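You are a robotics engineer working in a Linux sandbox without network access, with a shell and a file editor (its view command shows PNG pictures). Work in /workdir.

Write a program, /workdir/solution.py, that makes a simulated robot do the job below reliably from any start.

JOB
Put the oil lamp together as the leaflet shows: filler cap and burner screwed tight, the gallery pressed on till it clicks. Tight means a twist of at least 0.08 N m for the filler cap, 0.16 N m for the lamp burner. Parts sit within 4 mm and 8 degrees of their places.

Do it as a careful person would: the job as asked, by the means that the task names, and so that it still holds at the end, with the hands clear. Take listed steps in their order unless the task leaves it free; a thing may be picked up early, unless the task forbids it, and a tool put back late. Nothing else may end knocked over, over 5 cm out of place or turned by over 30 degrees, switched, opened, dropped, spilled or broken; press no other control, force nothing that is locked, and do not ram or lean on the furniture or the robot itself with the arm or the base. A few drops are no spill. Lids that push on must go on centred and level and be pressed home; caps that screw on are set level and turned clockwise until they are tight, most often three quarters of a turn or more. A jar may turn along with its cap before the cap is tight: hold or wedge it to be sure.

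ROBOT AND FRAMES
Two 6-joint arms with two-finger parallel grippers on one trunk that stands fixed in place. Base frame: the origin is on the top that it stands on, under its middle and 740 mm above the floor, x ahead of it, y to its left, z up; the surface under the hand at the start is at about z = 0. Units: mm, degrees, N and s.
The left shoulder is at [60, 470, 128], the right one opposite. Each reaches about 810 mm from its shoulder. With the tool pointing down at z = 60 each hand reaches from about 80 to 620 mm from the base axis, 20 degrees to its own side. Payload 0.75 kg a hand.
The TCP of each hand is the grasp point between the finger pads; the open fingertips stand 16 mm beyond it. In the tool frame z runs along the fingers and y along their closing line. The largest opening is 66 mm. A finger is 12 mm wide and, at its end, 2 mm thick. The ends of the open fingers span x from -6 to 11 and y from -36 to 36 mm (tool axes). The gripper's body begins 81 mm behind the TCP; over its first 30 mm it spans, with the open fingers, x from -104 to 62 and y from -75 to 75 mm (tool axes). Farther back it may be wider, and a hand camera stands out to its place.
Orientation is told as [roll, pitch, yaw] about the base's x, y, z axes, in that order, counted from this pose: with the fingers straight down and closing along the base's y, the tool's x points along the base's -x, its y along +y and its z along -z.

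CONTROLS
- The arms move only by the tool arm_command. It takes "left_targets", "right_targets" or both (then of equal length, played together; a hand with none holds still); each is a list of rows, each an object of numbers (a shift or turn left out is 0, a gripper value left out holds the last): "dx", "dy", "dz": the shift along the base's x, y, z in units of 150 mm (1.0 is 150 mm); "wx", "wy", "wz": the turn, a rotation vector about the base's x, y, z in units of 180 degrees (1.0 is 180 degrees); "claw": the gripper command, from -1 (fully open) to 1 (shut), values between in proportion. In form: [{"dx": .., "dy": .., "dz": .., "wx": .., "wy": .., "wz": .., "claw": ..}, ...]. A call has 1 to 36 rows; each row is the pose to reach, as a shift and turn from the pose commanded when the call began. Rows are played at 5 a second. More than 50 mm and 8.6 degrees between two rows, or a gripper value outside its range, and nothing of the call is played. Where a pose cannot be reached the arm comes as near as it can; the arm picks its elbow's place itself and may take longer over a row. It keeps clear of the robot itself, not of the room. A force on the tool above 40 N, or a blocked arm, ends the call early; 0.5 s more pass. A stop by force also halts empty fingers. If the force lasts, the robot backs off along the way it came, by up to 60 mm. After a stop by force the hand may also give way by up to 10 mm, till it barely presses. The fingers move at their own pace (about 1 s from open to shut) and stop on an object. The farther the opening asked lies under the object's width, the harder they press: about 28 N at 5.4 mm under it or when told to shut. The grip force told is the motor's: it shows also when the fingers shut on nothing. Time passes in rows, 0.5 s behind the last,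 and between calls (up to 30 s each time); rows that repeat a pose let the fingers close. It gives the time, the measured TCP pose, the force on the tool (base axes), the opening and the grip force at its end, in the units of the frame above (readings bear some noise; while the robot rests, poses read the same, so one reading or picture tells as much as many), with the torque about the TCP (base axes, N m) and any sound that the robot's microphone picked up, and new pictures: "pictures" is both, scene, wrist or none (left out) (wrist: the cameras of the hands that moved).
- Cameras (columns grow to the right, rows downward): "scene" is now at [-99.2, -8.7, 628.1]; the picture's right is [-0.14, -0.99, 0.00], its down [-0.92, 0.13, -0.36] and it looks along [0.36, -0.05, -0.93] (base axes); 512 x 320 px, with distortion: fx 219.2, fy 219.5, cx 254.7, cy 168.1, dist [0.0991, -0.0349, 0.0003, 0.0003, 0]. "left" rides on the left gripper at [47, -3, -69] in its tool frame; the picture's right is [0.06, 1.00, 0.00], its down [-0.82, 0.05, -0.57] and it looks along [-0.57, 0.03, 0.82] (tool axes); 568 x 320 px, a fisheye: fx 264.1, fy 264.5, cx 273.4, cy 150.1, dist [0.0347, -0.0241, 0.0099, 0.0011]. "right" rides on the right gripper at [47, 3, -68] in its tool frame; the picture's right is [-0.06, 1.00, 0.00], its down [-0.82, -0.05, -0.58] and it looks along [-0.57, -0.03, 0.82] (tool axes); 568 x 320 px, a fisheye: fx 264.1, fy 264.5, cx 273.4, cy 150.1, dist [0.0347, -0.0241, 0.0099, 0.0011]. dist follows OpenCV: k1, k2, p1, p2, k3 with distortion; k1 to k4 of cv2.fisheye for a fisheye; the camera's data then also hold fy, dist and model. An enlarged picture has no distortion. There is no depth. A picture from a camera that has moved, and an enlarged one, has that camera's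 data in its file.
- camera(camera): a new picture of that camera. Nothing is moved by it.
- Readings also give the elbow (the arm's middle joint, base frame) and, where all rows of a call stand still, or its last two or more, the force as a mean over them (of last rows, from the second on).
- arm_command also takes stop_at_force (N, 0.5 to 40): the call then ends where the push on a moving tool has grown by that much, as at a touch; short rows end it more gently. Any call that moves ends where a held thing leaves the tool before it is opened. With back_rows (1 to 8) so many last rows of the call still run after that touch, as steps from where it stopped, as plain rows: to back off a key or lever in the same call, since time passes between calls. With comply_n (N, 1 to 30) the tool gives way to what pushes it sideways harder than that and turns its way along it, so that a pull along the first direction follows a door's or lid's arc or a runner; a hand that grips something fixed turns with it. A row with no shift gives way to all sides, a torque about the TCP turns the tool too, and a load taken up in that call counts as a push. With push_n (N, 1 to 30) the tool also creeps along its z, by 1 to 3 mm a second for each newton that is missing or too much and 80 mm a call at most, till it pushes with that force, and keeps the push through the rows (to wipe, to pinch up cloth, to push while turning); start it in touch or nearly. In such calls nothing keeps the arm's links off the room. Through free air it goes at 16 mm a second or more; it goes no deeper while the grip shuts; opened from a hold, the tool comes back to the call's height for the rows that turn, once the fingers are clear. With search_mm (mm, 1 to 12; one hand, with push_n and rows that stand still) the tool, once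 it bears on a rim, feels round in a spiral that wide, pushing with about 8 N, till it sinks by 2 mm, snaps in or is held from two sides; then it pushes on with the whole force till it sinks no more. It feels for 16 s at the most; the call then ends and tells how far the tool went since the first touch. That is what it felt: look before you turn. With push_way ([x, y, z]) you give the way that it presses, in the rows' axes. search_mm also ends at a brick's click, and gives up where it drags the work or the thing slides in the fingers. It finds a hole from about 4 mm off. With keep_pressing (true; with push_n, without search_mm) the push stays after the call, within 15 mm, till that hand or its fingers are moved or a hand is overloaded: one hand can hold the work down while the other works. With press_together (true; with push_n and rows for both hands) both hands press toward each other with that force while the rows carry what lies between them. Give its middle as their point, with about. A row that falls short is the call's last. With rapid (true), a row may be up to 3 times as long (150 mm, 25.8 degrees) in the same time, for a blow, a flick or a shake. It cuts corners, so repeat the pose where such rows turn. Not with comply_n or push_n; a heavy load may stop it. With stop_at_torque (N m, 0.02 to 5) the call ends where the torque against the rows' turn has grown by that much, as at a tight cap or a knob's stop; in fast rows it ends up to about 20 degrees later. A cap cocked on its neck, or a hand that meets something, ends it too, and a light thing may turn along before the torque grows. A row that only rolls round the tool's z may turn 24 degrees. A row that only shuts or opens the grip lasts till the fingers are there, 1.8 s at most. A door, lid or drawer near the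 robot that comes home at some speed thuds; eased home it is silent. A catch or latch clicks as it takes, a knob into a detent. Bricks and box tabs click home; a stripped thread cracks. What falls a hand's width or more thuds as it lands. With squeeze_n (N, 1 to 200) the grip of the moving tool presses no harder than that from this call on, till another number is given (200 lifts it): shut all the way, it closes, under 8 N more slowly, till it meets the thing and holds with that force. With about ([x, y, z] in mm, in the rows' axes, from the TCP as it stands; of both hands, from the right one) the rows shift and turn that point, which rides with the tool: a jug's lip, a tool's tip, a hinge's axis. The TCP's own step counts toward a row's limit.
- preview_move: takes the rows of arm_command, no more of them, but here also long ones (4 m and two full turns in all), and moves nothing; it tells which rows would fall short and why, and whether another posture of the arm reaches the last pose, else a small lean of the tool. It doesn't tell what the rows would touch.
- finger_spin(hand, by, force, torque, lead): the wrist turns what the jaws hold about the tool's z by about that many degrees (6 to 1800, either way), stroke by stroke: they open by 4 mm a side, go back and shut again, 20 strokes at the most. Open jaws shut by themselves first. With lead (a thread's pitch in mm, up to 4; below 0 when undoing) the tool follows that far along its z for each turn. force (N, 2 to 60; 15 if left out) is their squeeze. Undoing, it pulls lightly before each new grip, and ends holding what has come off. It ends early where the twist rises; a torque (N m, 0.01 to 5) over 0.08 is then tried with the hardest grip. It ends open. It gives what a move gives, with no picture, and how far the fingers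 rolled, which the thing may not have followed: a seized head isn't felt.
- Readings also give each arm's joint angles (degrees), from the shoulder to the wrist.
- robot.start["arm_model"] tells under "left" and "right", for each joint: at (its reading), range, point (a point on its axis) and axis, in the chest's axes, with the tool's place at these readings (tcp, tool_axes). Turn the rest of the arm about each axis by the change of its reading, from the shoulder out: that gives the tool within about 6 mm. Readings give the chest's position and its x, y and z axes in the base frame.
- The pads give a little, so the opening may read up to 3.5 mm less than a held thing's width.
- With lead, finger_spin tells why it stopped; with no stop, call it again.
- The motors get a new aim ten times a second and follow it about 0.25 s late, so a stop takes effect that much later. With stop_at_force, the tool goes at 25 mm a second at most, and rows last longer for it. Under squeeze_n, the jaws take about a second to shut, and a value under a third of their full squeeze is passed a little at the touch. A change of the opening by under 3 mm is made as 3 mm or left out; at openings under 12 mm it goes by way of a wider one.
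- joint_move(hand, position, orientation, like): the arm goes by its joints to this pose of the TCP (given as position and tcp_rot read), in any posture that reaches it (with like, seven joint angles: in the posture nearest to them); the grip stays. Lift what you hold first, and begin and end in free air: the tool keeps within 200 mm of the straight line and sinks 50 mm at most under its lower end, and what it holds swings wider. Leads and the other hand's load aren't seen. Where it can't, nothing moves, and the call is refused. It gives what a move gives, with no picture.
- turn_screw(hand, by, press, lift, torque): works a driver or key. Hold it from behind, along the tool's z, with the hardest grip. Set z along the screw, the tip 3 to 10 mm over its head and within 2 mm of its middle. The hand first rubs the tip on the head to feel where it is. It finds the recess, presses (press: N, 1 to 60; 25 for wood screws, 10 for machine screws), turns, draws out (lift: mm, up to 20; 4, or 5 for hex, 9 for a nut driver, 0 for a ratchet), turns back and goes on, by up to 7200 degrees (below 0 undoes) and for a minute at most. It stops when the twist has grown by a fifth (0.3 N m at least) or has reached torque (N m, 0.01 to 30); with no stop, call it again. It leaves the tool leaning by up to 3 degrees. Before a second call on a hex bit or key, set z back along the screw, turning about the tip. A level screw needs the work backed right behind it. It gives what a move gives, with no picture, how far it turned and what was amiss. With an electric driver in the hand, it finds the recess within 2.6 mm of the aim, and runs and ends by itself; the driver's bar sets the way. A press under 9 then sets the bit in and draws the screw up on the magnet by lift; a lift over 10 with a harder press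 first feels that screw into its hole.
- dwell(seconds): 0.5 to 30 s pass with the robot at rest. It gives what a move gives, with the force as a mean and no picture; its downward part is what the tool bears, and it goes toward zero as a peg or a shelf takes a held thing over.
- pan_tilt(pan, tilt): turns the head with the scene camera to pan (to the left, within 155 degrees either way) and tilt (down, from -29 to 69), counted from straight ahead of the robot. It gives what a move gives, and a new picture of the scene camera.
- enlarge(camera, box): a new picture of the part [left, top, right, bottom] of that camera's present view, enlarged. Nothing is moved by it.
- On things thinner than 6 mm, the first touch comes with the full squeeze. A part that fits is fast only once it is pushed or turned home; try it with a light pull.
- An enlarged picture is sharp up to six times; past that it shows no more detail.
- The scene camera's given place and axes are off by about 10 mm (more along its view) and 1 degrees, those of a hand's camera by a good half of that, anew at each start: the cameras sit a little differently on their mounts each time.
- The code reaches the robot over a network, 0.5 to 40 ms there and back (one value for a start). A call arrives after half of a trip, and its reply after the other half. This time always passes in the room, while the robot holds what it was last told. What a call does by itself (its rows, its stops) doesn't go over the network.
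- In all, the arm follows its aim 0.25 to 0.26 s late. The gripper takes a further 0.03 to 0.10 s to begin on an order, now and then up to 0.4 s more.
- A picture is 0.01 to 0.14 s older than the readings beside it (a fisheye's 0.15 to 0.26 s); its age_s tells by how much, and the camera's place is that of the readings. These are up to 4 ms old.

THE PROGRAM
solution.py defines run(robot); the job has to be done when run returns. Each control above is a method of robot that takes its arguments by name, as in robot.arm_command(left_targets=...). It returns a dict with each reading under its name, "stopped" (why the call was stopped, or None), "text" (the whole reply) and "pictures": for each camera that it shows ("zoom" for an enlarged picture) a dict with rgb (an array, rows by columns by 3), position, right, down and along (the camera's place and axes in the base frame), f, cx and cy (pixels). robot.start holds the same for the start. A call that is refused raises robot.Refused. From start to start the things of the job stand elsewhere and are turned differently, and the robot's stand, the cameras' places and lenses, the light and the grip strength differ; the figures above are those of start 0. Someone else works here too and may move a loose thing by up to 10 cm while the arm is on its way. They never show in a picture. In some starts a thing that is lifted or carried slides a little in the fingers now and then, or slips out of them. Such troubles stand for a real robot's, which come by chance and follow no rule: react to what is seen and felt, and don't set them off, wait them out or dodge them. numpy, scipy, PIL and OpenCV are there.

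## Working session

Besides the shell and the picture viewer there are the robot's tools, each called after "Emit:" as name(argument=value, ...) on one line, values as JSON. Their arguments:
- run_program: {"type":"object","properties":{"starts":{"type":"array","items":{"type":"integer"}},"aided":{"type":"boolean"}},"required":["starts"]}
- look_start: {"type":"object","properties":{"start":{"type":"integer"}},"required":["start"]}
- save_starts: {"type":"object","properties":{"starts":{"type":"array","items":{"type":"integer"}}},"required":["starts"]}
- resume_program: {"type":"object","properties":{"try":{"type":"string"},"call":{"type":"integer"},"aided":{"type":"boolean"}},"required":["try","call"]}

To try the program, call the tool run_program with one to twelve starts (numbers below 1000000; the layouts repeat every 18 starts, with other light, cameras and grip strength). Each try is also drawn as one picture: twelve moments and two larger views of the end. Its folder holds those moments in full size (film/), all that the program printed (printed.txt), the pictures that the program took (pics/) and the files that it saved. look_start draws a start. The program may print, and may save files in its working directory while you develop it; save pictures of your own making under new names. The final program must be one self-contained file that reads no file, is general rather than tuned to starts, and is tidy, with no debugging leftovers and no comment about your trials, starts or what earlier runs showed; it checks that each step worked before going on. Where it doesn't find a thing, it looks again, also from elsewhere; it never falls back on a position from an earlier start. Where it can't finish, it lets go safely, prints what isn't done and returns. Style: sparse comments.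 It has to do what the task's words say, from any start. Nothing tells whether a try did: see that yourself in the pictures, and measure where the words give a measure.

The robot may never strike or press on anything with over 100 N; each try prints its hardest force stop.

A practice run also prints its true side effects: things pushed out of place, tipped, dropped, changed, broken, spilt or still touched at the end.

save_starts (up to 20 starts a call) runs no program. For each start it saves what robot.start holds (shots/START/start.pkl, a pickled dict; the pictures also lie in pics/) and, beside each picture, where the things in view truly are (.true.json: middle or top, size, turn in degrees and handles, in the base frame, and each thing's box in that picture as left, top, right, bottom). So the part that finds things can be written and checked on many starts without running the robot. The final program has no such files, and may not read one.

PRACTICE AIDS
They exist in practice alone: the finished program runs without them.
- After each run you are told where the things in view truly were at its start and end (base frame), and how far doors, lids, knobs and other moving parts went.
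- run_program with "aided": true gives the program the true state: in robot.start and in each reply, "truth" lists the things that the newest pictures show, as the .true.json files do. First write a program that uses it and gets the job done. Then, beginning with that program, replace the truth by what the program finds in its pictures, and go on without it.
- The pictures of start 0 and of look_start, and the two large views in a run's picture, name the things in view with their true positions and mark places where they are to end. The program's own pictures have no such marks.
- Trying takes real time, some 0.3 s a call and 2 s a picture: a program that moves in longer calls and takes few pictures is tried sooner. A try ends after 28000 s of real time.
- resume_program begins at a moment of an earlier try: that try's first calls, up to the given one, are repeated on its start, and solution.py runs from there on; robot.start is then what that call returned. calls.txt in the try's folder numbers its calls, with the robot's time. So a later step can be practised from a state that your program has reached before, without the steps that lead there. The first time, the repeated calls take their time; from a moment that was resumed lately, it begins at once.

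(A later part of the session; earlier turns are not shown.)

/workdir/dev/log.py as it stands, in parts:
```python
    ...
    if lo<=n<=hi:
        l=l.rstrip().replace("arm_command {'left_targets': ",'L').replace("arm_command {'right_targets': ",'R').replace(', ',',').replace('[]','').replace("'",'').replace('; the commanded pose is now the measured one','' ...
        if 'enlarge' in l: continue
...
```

Emit:
run_program(starts=[127,136,143,126,128,130,135,139])

```text
start 127: the program ran to its end; ended at 1058 s after 818 calls; force stops 0; side effects: none; picture: runs/046_start127/film.png
truly, at the start (base frame, mm): iron lamp stand middle [175.0, 60.0, 13.0], turned -88.0 degrees; brass lamp font middle [-26.0, 303.0, 30.0], turned 95.0 degrees; shade ring middle [196.0, 338.0, 6.0], turned -83.0 degrees; round wick middle [354.0, -52.0, 13.0], turned -55.0 degrees; flame spreader middle [202.0, -69.0, 16.0], turned 84.0 degrees; glass chimney middle [-159.0, -80.0, 75.0], turned 72.0 degrees; green lamp shade middle [227.0, -208.0, 44.0], turned 96.0 degrees; filler cap middle [49.0, 68.0, 8.0], turned -126.0 degrees; lamp burner middle [22.0, -105.0, 14.0], turned -152.0 degrees; chimney gallery middle [30.0, -291.0, 14.0], turned -161.0 degrees; oil lamp leaflet middle [456.0, 340.0, 133.0], turned -92.0 degrees; drilled block middle [283.0, 180.0, 10.0], turned -90.0 degrees
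truly, at the end (base frame, mm): iron lamp stand middle [176.0, 61.0, 13.0], turned -88.0 degrees; brass lamp font middle [175.0, 62.0, 40.0], turned 159.0 degrees; shade ring middle [176.0, 62.0, 92.0], turned -166.0 degrees; round wick middle [176.0, 62.0, 119.0], turned -29.0 degrees; flame spreader middle [175.0, 63.0, 128.0], turned 127.0 degrees; glass chimney middle [176.0, 61.0, 184.0], turned 10.0 degrees; green lamp shade middle [176.0, 61.0, 133.0], turned 140.0 degrees; filler cap middle [129.0, 80.0, 62.0], turned -119.0 degrees; oil lamp leaflet middle [456.0, 340.0, 133.0], turned -92.0 degrees; drilled block middle [283.0, 180.0, 10.0], turned -90.0 degrees
The font is on.
The cap bore a twist of 0.24 N m.
The cap bore a twist of 0.25 N m.
The cap is on.
The burner bore a twist of 0.27 N m.
The burner bore a twist of 0.24 N m.
The burner is on.
The ring is on.
The wick is on.
The spreader is on.
The gallery is on.
The chimney is on.
The shade is on.
The lamp is put together.

start 136: the program ran to its end; ended at 1014 s after 781 calls; force stops 0; side effects: none; picture: runs/046_start136/film.png
truly, at the start (base frame, mm): iron lamp stand middle [313.0, 0.0, 13.0], turned -90.0 degrees; brass lamp font middle [102.0, 207.0, 30.0], turned 179.0 degrees; shade ring middle [270.0, 253.0, 6.0], turned 12.0 degrees; round wick middle [172.0, 66.0, 13.0], turned 39.0 degrees; flame spreader middle [430.0, -63.0, 16.0], turned 136.0 degrees; glass chimney middle [512.0, -79.0, 75.0], turned 130.0 degrees; green lamp shade middle [358.0, -221.0, 44.0], turned 89.0 degrees; filler cap middle [188.0, -2.0, 8.0], turned 23.0 degrees; lamp burner middle [131.0, -242.0, 14.0], turned -101.0 degrees; chimney gallery middle [139.0, -81.0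, 14.0], turned 13.0 degrees; drilled block middle [433.0, 130.0, 10.0], turned -90.0 degrees; oil lamp leaflet middle [583.0, 286.0, 133.0], turned -88.0 degrees
truly, at the end (base frame, mm): iron lamp stand middle [314.0, 0.0, 13.0], turned -90.0 degrees; brass lamp font middle [314.0, 1.0, 40.0], turned 105.0 degrees; shade ring middle [313.0, 1.0, 92.0], turned 29.0 degrees; round wick middle [315.0, 2.0, 119.0], turned 21.0 degrees; flame spreader middle [178.0, 90.0, 7.0], turned 96.0 degrees; glass chimney middle [512.0, -79.0, 75.0], turned 130.0 degrees; green lamp shade middle [358.0, -221.0, 44.0], turned 89.0 degrees; filler cap middle [301.0, 50.0, 62.0], turned -6.0 degrees; lamp burner middle [316.0, -6.0, 96.0], turned 10.0 degrees; chimney gallery middle [139.0, -81.0, 14.0], turned 13.0 degrees
The font is on.
The cap bore a twist of 0.27 N m.
The cap bore a twist of 0.22 N m.
The cap is on.
The burner bore a twist of 0.28 N m.
The burner bore a twist of 0.31 N m.
The burner is on.
The ring is on.
The wick is on.
Trying again: the spreader caught on the way down.
Trying again: the spreader caught on the way down.
Trying again: the spreader is not where it was.
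Trying again: no way to take the spreader.
Trying again: no way to take the spreader.
Trying again: no way to take the spreader.
Trying again: no way to take the spreader.
Giving up: no way to take the spreader.
Not put on: spreader, gallery, chimney, shade.

start 143: the program ran to its end; ended at 1027 s after 794 calls; force stops 0; side effects: none; picture: runs/046_start143/film.png
truly, at the start (base frame, mm): iron lamp stand middle [259.0, 116.0, 13.0], turned -93.0 degrees; brass lamp font middle [186.0, 299.0, 30.0], turned 107.0 degrees; shade ring middle [364.0, 352.0, 6.0], turned -91.0 degrees; round wick middle [65.0, 143.0, 13.0], turned 134.0 degrees; flame spreader middle [524.0, 71.0, 16.0], turned -133.0 degrees; glass chimney middle [419.0, 109.0, 75.0], turned -30.0 degrees; green lamp shade middle [403.0, -163.0, 44.0], turned -1.0 degrees; filler cap middle [142.0, -140.0, 8.0], turned -166.0 degrees; lamp burner middle [230.0, -59.0, 14.0], turned 65.0 degrees; chimney gallery middle [181.0, -224.0, 14.0], turned 50.0 degrees; drilled block middle [383.0, 230.0, 10.0], turned -90.0 degrees; oil lamp leaflet middle [545.0, 374.0, 133.0], turned -89.0 degrees
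truly, at the end (base frame, mm): iron lamp stand middle [260.0, 115.0, 13.0], turned -93.0 degrees; brass lamp font middle [260.0, 115.0, 40.0], turned 45.0 degrees; shade ring middle [260.0, 115.0, 92.0], turned -126.0 degrees; round wick middle [261.0, 115.0, 119.0], turned 140.0 degrees; flame spreader middle [260.0, 115.0, 128.0], turned 160.0 degrees; glass chimney middle [261.0, 115.0, 184.0], turned -36.0 degrees; green lamp shade middle [260.0, 114.0, 133.0], turned -5.0 degrees; filler cap middle [296.0, 151.0, 62.0], turned -137.0 degrees; lamp burner middle [261.0, 122.0, 96.0], turned 175.0 degrees; chimney gallery middle [260.0, 115.0, 110.0], turned 13.0 degrees; oil lamp leaflet middle [545.0, 374.0, 133.0], turned -89.0 degrees; drilled block middle [383.0, 230.0, 10.0], turned -90.0 degrees
The font is on.
The cap bore a twist of 0.28 N m.
The cap bore a twist of 0.18 N m.
The cap is on.
The burner bore a twist of 0.23 N m.
The burner bore a twist of 0.26 N m.
The burner is on.
The ring is on.
The wick is on.
The spreader is on.
The gallery is on.
The chimney is on.
The shade is on.
The lamp is put together.

start 126: the program ran to its end; ended at 1041 s after 802 calls; force stops 0; side effects: none; picture: runs/046_start126/film.png
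truly, at the start (base frame, mm): iron lamp stand middle [244.0, -6.0, 13.0], turned -98.0 degrees; brass lamp font middle [114.0, 200.0, 30.0], turned -25.0 degrees; shade ring middle [308.0, 244.0, 6.0], turned -100.0 degrees; round wick middle [99.0, -141.0, 13.0], turned -26.0 degrees; flame spreader middle [379.0, -199.0, 16.0], turned 174.0 degrees; glass chimney middle [92.0, -231.0, 75.0], turned -21.0 degrees; green lamp shade middle [352.0, -330.0, 44.0], turned 121.0 degrees; filler cap middle [367.0, -88.0, 8.0], turned 21.0 degrees; lamp burner middle [235.0, -176.0, 14.0], turned 160.0 degrees; chimney gallery middle [212.0, -393.0, 14.0], turned -97.0 degrees; drilled block middle [383.0, 80.0, 10.0], turned -90.0 degrees; oil lamp leaflet middle [554.0, 183.0, 133.0], turned -94.0 degrees
truly, at the end (base frame, mm): iron lamp stand middle [244.0, -5.0, 13.0], turned -98.0 degrees; brass lamp font middle [245.0, -4.0, 40.0], turned -93.0 degrees; shade ring middle [245.0, -4.0, 92.0], turned 173.0 degrees; flame spreader middle [245.0, -3.0, 128.0], turned -132.0 degrees; glass chimney middle [244.0, -3.0, 184.0], turned -70.0 degrees; green lamp shade middle [245.0, -3.0, 133.0], turned 176.0 degrees; filler cap middle [242.0, -54.0, 62.0], turned 63.0 degrees; lamp burner middle [244.0, -11.0, 96.0], turned -9.0 degrees
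The font is on.
The cap bore a twist of 0.24 N m.
The cap bore a twist of 0.22 N m.
The cap is on.
The burner bore a twist of 0.25 N m.
The burner bore a twist of 0.26 N m.
The burner is on.
The ring is on.
The wick is on.
The spreader is on.
The gallery is on.
The chimney is on.
The shade is on.
The lamp is put together.

start 128: the program ran to its end; ended at 1077 s after 791 calls; force stops 0; side effects: none; picture: runs/046_start128/film.png
truly, at the start (base frame, mm): iron lamp stand middle [166.0, 43.0, 13.0], turned -88.0 degrees; brass lamp font middle [68.0, 289.0, 30.0], turned 86.0 degrees; shade ring middle [238.0, 289.0, 6.0], turned -92.0 degrees; round wick middle [-133.0, 53.0, 13.0], turned -58.0 degrees; flame spreader middle [25.0, 124.0, 16.0], turned -21.0 degrees; glass chimney middle [328.0, 20.0, 75.0], turned -177.0 degrees; green lamp shade middle [275.0, -266.0, 44.0], turned 145.0 degrees; filler cap middle [150.0, -97.0, 8.0], turned 52.0 degrees; lamp burner middle [323.0, -67.0, 14.0], turned 148.0 degrees; chimney gallery middle [38.0, -137.0, 14.0], turned -170.0 degrees; oil lamp leaflet middle [460.0, 273.0, 133.0], turned -90.0 degrees; drilled block middle [283.0, 180.0, 10.0], turned -90.0 degrees
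truly, at the end (base frame, mm): iron lamp stand middle [166.0, 42.0, 13.0], turned -88.0 degrees; brass lamp font middle [166.0, 43.0, 40.0], turned 27.0 degrees; shade ring middle [167.0, 42.0, 92.0], turned -73.0 degrees; flame spreader middle [166.0, 43.0, 128.0], turned 26.0 degrees; glass chimney middle [167.0, 43.0, 184.0], turned -160.0 degrees; green lamp shade middle [166.0, 42.0, 133.0], turned 119.0 degrees; filler cap middle [211.0, 66.0, 62.0], turned 5.0 degrees; lamp burner middle [168.0, 36.0, 96.0], turned 12.0 degrees; chimney gallery middle [166.0, 43.0, 110.0], turned 132.0 degrees; oil lamp leaflet middle [460.0, 273.0, 133.0], turned -90.0 degrees; drilled block middle [283.0, 180.0, 10.0], turned -90.0 degrees
The font is on.
The cap bore a twist of 0.29 N m.
The cap bore a twist of 0.18 N m.
The cap is on.
The burner bore a twist of 0.24 N m.
The burner bore a twist of 0.25 N m.
The burner is on.
The ring is on.
The wick is on.
The spreader is on.
The gallery is on.
The chimney is on.
The shade is on.
The lamp is put together.

start 130: the program ran to its end; ended at 212 s after 143 calls; force stops 0; side effects: none; picture: runs/046_start130/film.png
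truly, at the start (base frame, mm): iron lamp stand middle [315.0, -9.0, 13.0], turned -2.0 degrees; brass lamp font middle [190.0, 286.0, 30.0], turned -93.0 degrees; shade ring middle [390.0, 345.0, 6.0], turned -162.0 degrees; round wick middle [518.0, -97.0, 13.0], turned -116.0 degrees; flame spreader middle [437.0, 70.0, 16.0], turned 85.0 degrees; glass chimney middle [185.0, -99.0, 75.0], turned 0.0 degrees; green lamp shade middle [445.0, -316.0, 44.0], turned 104.0 degrees; filler cap middle [464.0, -74.0, 8.0], turned 97.0 degrees; lamp burner middle [292.0, -366.0, 14.0], turned -66.0 degrees; chimney gallery middle [62.0, -187.0, 14.0], turned 177.0 degrees; drilled block middle [433.0, 130.0, 10.0], turned -90.0 degrees; oil lamp leaflet middle [611.0, 270.0, 133.0], turned -90.0 degrees
truly, at the end (base frame, mm): iron lamp stand middle [315.0, -9.0, 13.0], turned -2.0 degrees; brass lamp font middle [276.0, 92.0, 47.0], turned -112.0 degrees; shade ring middle [390.0, 345.0, 6.0], turned -162.0 degrees; round wick middle [518.0, -97.0, 13.0], turned -116.0 degrees; flame spreader middle [437.0, 70.0, 16.0], turned 85.0 degrees; glass chimney middle [185.0, -99.0, 75.0], turned 0.0 degrees; green lamp shade middle [445.0, -316.0, 44.0], turned 104.0 degrees; filler cap middle [464.0, -74.0, 8.0], turned 97.0 degrees; lamp burner middle [292.0, -366.0, 14.0], turned -66.0 degrees; chimney gallery middle [62.0, -187.0, 14.0], turned 177.0 degrees
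Trying again: stopped in row 16 (left hand): the held thing left the tool; the commanded pose is now the measured one.
Trying again: no clear way for the left arm.
Trying again: no clear way for the left arm.
Trying again: no clear way for the left arm.
Trying again: no clear way for the left arm.
Trying again: no clear way for the left arm.
Trying again: no clear way for the left arm.
Giving up: no clear way for the left arm.
Not put on: font, cap, burner, ring, wick, spreader, gallery, chimney, shade.

start 135: the program ran to its end; ended at 1138 s after 925 calls; force stops 0; side effects: none; picture: runs/046_start135/film.png
truly, at the start (base frame, mm): iron lamp stand middle [456.0, 51.0, 13.0], turned -98.0 degrees; brass lamp font middle [299.0, 259.0, 30.0], turned -83.0 degrees; shade ring middle [466.0, 321.0, 6.0], turned -11.0 degrees; round wick middle [225.0, -222.0, 13.0], turned -151.0 degrees; flame spreader middle [312.0, 113.0, 16.0], turned 122.0 degrees; glass chimney middle [422.0, -143.0, 75.0], turned 9.0 degrees; green lamp shade middle [452.0, -273.0, 44.0], turned 106.0 degrees; filler cap middle [215.0, 70.0, 8.0], turned 150.0 degrees; lamp burner middle [338.0, -82.0, 14.0], turned 50.0 degrees; chimney gallery middle [290.0, 10.0, 14.0], turned 142.0 degrees; drilled block middle [483.0, 180.0, 10.0], turned -90.0 degrees; oil lamp leaflet middle [662.0, 320.0, 133.0], turned -90.0 degrees
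truly, at the end (base frame, mm): iron lamp stand middle [425.0, 70.0, 13.0], turned -95.0 degrees; brass lamp font middle [426.0, 69.0, 40.0], turned 120.0 degrees; shade ring middle [427.0, 68.0, 92.0], turned -21.0 degrees; round wick middle [427.0, 69.0, 119.0], turned -128.0 degrees; flame spreader middle [427.0, 69.0, 128.0], turned 101.0 degrees; glass chimney middle [425.0, 68.0, 184.0], turned 2.0 degrees; green lamp shade middle [426.0, 67.0, 133.0], turned 104.0 degrees; filler cap middle [401.0, 112.0, 62.0], turned 164.0 degrees; lamp burner middle [421.0, 73.0, 96.0], turned -130.0 degrees; chimney gallery middle [426.0, 69.0, 110.0], turned 150.0 degrees
The font is on.
The cap bore a twist of 0.17 N m.
The cap bore a twist of 0.35 N m.
The cap is on.
The burner bore a twist of 0.28 N m.
The burner bore a twist of 0.27 N m.
The burner is on.
The ring is on.
The wick is on.
The spreader is on.
The gallery is on.
The chimney is on.
Trying again: stopped in row 5 (right hand): the held thing left the tool; the commanded pose is now the measured one.
The shade is on.
The lamp is put together.

start 139: the program ran to its end; ended at 1071 s after 834 calls; force stops 0; side effects: none; picture: runs/046_start139/film.png
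truly, at the start (base frame, mm): iron lamp stand middle [363.0, 50.0, 13.0], turned -90.0 degrees; brass lamp font middle [150.0, 267.0, 30.0], turned -130.0 degrees; shade ring middle [365.0, 310.0, 6.0], turned -102.0 degrees; round wick middle [261.0, -88.0, 13.0], turned -75.0 degrees; flame spreader middle [496.0, 84.0, 16.0], turned -161.0 degrees; glass chimney middle [433.0, -99.0, 75.0], turned -22.0 degrees; green lamp shade middle [190.0, -243.0, 44.0], turned 121.0 degrees; filler cap middle [328.0, 201.0, 8.0], turned 93.0 degrees; lamp burner middle [582.0, -30.0, 14.0], turned 38.0 degrees; chimney gallery middle [406.0, -260.0, 14.0], turned -47.0 degrees; drilled block middle [483.0, 180.0, 10.0], turned -90.0 degrees; oil lamp leaflet middle [662.0, 320.0, 133.0], turned -90.0 degrees
truly, at the end (base frame, mm): iron lamp stand middle [363.0, 49.0, 13.0], turned -90.0 degrees; brass lamp font middle [364.0, 50.0, 40.0], turned 123.0 degrees; shade ring middle [364.0, 49.0, 92.0], turned -150.0 degrees; round wick middle [364.0, 50.0, 119.0], turned -76.0 degrees; glass chimney middle [364.0, 50.0, 184.0], turned -22.0 degrees; green lamp shade middle [365.0, 50.0, 133.0], turned 152.0 degrees; filler cap middle [337.0, 92.0, 62.0], turned 61.0 degrees; lamp burner middle [360.0, 44.0, 96.0], turned -35.0 degrees; chimney gallery middle [364.0, 50.0, 110.0], turned -48.0 degrees
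The font is on.
The cap bore a twist of 0.30 N m.
The cap bore a twist of 0.18 N m.
The cap is on.
The burner bore a twist of 0.29 N m.
The burner bore a twist of 0.27 N m.
The burner is on.
Trying again: stopped in row 8 (left hand): the held thing left the tool; the commanded pose is now the measured one.
The ring is on.
The wick is on.
The spreader is on.
The gallery is on.
The chimney is on.
The shade is on.
The lamp is put together.
```

```bash
cd /workdir
mkdir -p keep && cp runs/046_start127/solution.py keep/sol_046.py; ls runs/046_start130 runs/046_start130/film; ls runs/046_start130/pics | wc -l; tail -32 runs/046_start130/calls.txt | cut -c1-200
```

```text
runs/046_start130:
calls.txt
film
film.png
pics
printed.txt
solution.py

runs/046_start130/film:
00_0s.png
01_15s.png
02_39s.png
03_58s.png
04_74s.png
05_94s.png
06_106s.png
07_128s.png
08_152s.png
09_165s.png
10_181s.png
11_212s.png
156
112 169.0 s enlarge
113 169.0 s enlarge
114 169.0 s enlarge
115 170.8 s pan_tilt
116 176.1 s arm_command
117 176.2 s enlarge
118 181.2 s arm_command
119 181.2 s enlarge
120 186.3 s arm_command
121 186.3 s enlarge
122 190.8 s enlarge
123 192.5 s arm_command
124 193.2 s arm_command
125 193.3 s enlarge
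126 195.2 s arm_command
127 195.9 s arm_command
128 195.9 s enlarge
129 197.7 s arm_command
130 198.4 s arm_command
131 198.4 s enlarge
132 200.3 s arm_command
133 201.1 s arm_command
134 201.1 s enlarge
135 202.9 s arm_command
136 203.7 s arm_command
137 203.7 s enlarge
138 205.4 s arm_command
139 206.1 s arm_command
140 206.1 s enlarge
141 207.9 s arm_command
142 208.6 s arm_command
143 211.6 s arm_command
```

View /workdir/runs/046_start130/film.png

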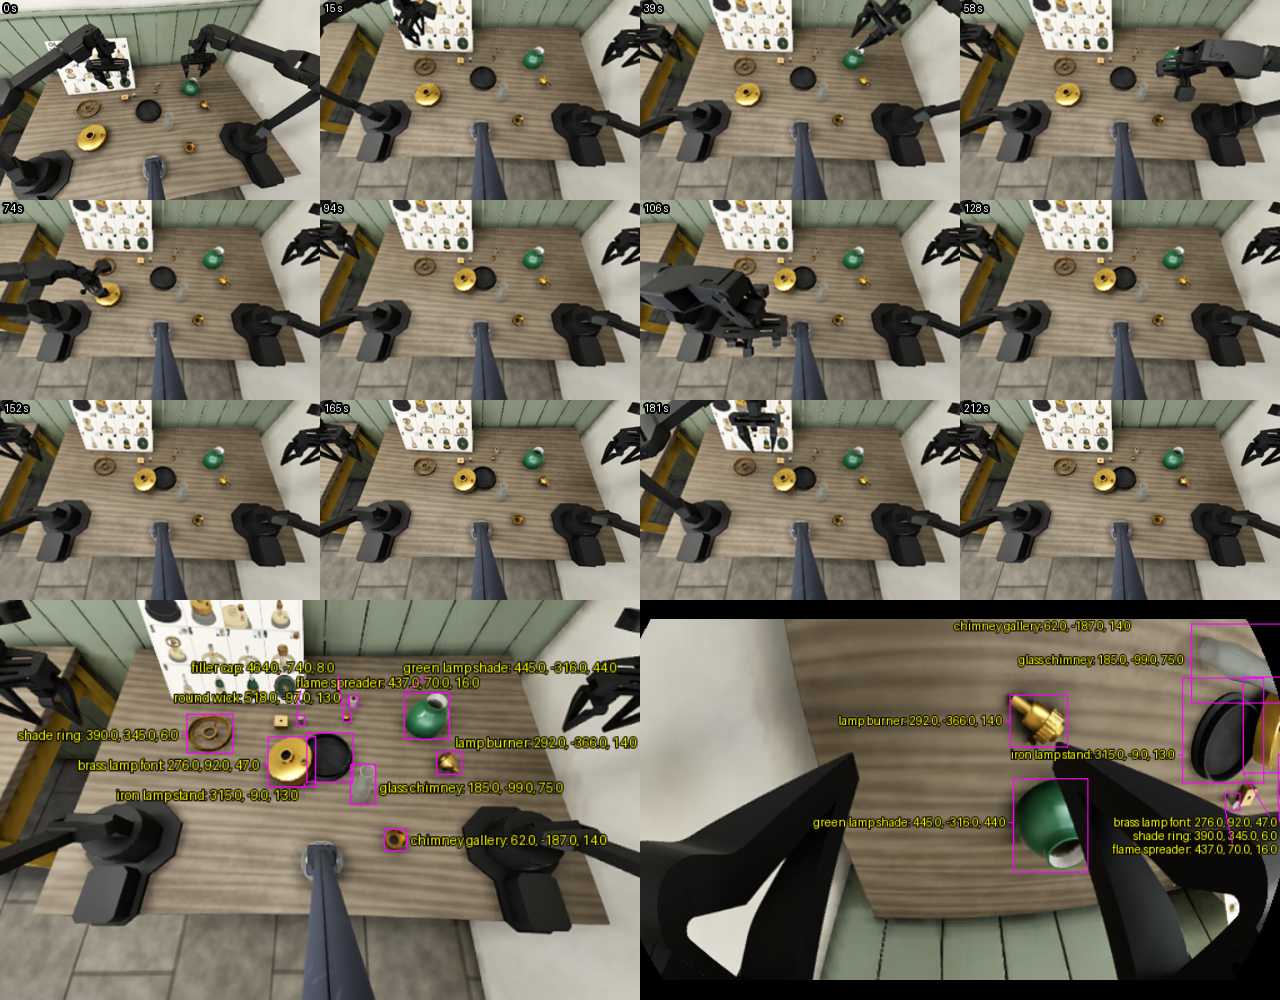

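```bash
cd /workdir && ls runs/046_start136/pics | grep png | awk '{printf "%s ", $1}' | sed 's/.png//g; s/_zoom//g' | cut -c1-1500; echo; cat dev/m2.py; grep -n "enlarge" runs/046_start136/calls.txt | awk '{printf "%s ", $1}' | sed 's/[0-9]*://g' | cut -c1-900
```

```text
000_left 000_right 000_scene 004_scene 005 006 007 008 009 010 011 014 016 019 022 024 027 030 032 035 038 040 041 042 043 047 048 051 067 071 072 085 086 090 091 096 097 100 114 118 119 121 122 134 135 142 160 177 194 218 232 233 238 239 241 255 267 270 271 273 288 291 292 295 296 312 313 328 350 368 385 413 439 440 441 445 446 449 462 465 466 468 469 490 491 494 495 498 499 501 515 518 519 551 552 555 556 559 560 562 576 579 580 582 583 601 602 606 607 628 629 633 634 649 650 654 655 672 673 681 684 685 687 688 706 707 711 712 733 734 738 739 754 755 760 761 780 781 788 800 804 805 808 810_scene 811 812 813 814 815 816 818 819 822 825 829 832 

import sys,cv2,numpy as np,glob
# m2.py width run:ov[,ov|a-b|glob] ...
w=int(sys.argv[1]); ims=[]
for a in sys.argv[2:]:
    run,items=a.split(':'); run=glob.glob(f'/workdir/runs/{run.replace("_","_start")}')[0]
    for it in items.split(','):
        if it[0].isdigit() and '.' not in it:
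            lo,_,hi=it.partition('-'); fs=[f'{run}/ov/{i:03d}.jpg' for i in range(int(lo),int(hi or lo)+1)]
        else: fs=sorted(glob.glob(f'{run}/{it}'))
        for f in fs:
            im=cv2.imread(f)
            if im is None: continue
            s=w/max(im.shape[:2]); im=cv2.resize(im,None,fx=s,fy=s,interpolation=cv2.INTER_AREA if s<1 else cv2.INTER_CUBIC); cv2.putText(im,f.split('/')[-1][:-4],(2,im.shape[0]-5),0,.5,(0,255,255)); ims.append(im)
n=max(1,min(len(ims),1500//w)); rows=[]
for j in range(0,len(ims),n):
    r=ims[j:j+n]; h=max(i.shape[0] for i in r); row=np.zeros((h,n*w,3),np.uint8)
    for k,i in enumerate(r): row[:i.shape[0],k*w:k*w+i.shape[1]]=i
    rows.append(row)
cv2.imwrite('/workdir/pics/a.png',np.vstack(rows))
4 5 6 7 8 9 10 12 14 16 18 20 22 24 26 28 30 32 33 34 35 38 39 41 55 58 59 71 72 75 76 80 81 83 96 99 100 102 103 114 115 121 136 151 166 188 201 202 206 207 209 222 233 236 237 239 253 256 257 259 260 276 277 291 311 328 344 371 396 397 398 402 403 405 418 421 422 424 425 445 446 449 450 453 454 456 469 472 473 504 505 508 509 512 513 515 528 531 532 534 535 553 554 558 559 579 580 584 585 600 601 605 606 622 623 631 634 635 637 638 655 656 660 661 682 683 687 688 703 704 708 709 728 729 736 748 751 752 755 758 759 760 761 762 763 765 766 769 772 775 778 
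```

```bash
cd /workdir && python3 dev/m2.py 300 '046_136:pics/57[69]*.png,pics/58*.png,pics/60*.png,pics/62*.png,pics/63*.png,pics/649*.png,pics/650*.png,pics/67*.png,pics/68[1478]*.png,pics/70*.png'
```

```text
(no output)
```

View /workdir/pics/a.png

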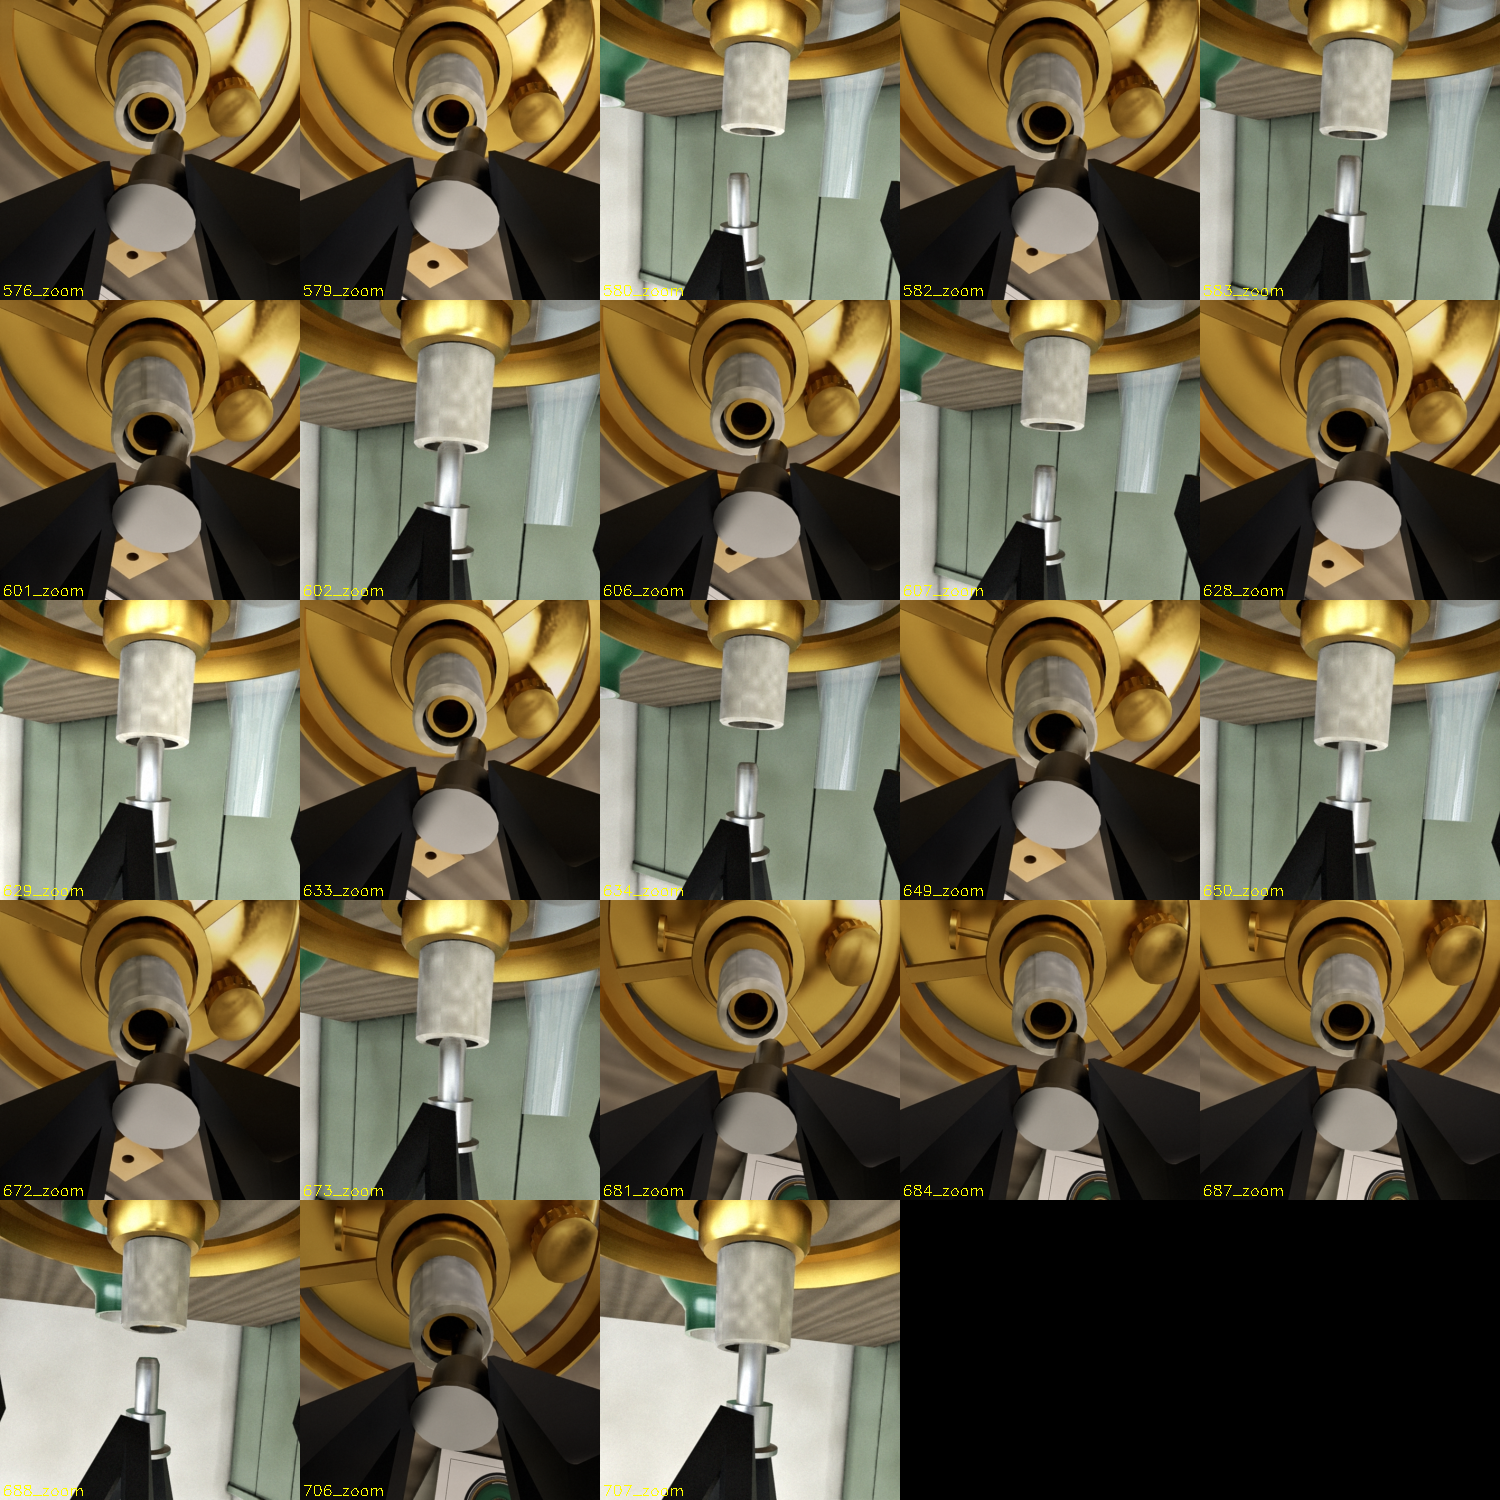

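```bash
cd /workdir && for r in runs/039_* runs/04[23]_*; do n=$(grep -c "left the tool" $r/calls.log); [ $n -gt 0 ] && { echo "== $r"; grep -B0 -n "^# grasp\|left the tool\|^# mount " $r/calls.log | grep -v recover | grep -B1 -A2 "left the tool" | sed -e "s/arm_command {'left_targets': /L/; s/arm_command {'right_targets': /R/; s/, /,/g" | cut -c1-150; }; done; cat dev/drop.py
```

```text
== runs/039_start49
--
775:595 R21} 789.0 [322.5,-31.0,193.9] [4.0,-27.7,42.1] F [-1.6,-1.8,-0.8] T [0.15,-0.12,0.03] o 0.0 21.8 ['heard: thud','stopped in row 15 (right han
--
794:# grasp gallery
== runs/042_start40
--
348:269 R19} 378.3 [307.7,-250.6,91.3] [-0.7,-0.2,96.4] F [-1.1,-0.8,-1.7] T [0.18,-0.15,-0.03] o 0.0 20.8 ['stopped in row 5 (right hand): the held t
--
359:# grasp burner
== runs/042_start41
--
447:347 R8} 449.0 [129.6,-124.7,51.1] [0.3,45.2,-149.1] F [-0.5,2.3,0.2] T [0.0,-0.02,-0.08] o 0.0 20.2 ['stopped in row 7 (right hand): the held thin
--
459:# grasp burner
from go import *
ABS=dict(font=10,cap=54,burner=62,ring=86,wick=106,spreader=112,gallery=96,chimney=109,shade=89)
class Drop(Go):
    def seat(s,n): return Pose(s.pose('stand').p+Z*ABS[n])
    def tr(s,n):
        s.link.call('camera',camera='scene'); t=s.link.robot.truth[n]; return t
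    def get(s,n):
        def step():
            s.locate([s.belief.last_seen[m] for m in s.missing],fallen=True)
            if n in s.belief.value and not s.belief.holder(n):
                t=s.link.robot.truth[n]; p=s.pose(n); print(f"      truth {t['centre']} t{t['tilt']} est {p@(Z*HEIGHT[n]/2)} t{angle(p.axis,Z):.0f} ov{s.nov}")
                s.fetch(n)
        s.persist(step,5)
    def drop(s,n,rng):
        h=s.belief.parent[n]; a=s.arms[h]; grip=s.belief.value[n].inv
        if n not in('chimney','shade') or 1:
            for tg in sorted(spun(s.seat(n)),key=lambda tg:np.nan_to_num(np.abs(s.joints(h,(tg@grip).shifted(Z*(SEATS[n].clear+20)))-a.q).max(),nan=999)):
                path=s.room.route(h,a.q,s.joints(h,(tg@grip).shifted(Z*(SEATS[n].clear+20))),a.opening,s.carried(h))
                if path is not None: break
        rows=a.paced(path,26); pts=(s.belief.value[h+' base']@links(a.side,rows)[0])
        ok=np.flatnonzero(np.linalg.norm((pts-s.pose('stand').p)[:,:2],axis=1)>130+RADIUS[n]); k=max(1,int(ok.max()*rng.uniform(.4,1))) if len(ok) else 1
        a.play(rows[:k],hold=0); p=s.pose(n); t0=s.tr(n)
        a.play(rows[k:k+2],hold=3,opening=66); a.settle(0.0); 
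        t=s.tr(n); print(f"DROP {n} from {p.p} t{angle(p.axis,Z):.0f} -> {t['centre']} t{t['tilt']} {t['foot_top_z']} [{s.link.robot.n}]",flush=True)
        s.recover()
def drops(robot,names):
    J=Drop(Spy(robot)); J.aided=True; rng=np.random.default_rng(int(abs(robot.start['left_position'][0])*10))
    J.persist(J.get_bearings,2)
    for n in names:
        try:
            J.get(n); J.drop(n,rng); J.get(n)
            J.put_aside(n); t=J.tr(n); print(f"   OK {n} t{t['tilt']} [{J.link.robot.n}]",flush=True)
        except Trouble as e:
            print('   FAIL',n,e,J.link.robot.n,J.nov); J.recover()
            try: J.leave()
            except Trouble as e: print('   leave',e); return
            for m in J.missing: t=J.tr(m); print('   lost',m,t['centre'],t['tilt']); J.belief.put(m,Pose(np.r_[t['centre'][:2],0]),[5,5,1,1,1,1]); J.belief.ignored.add(m)
```

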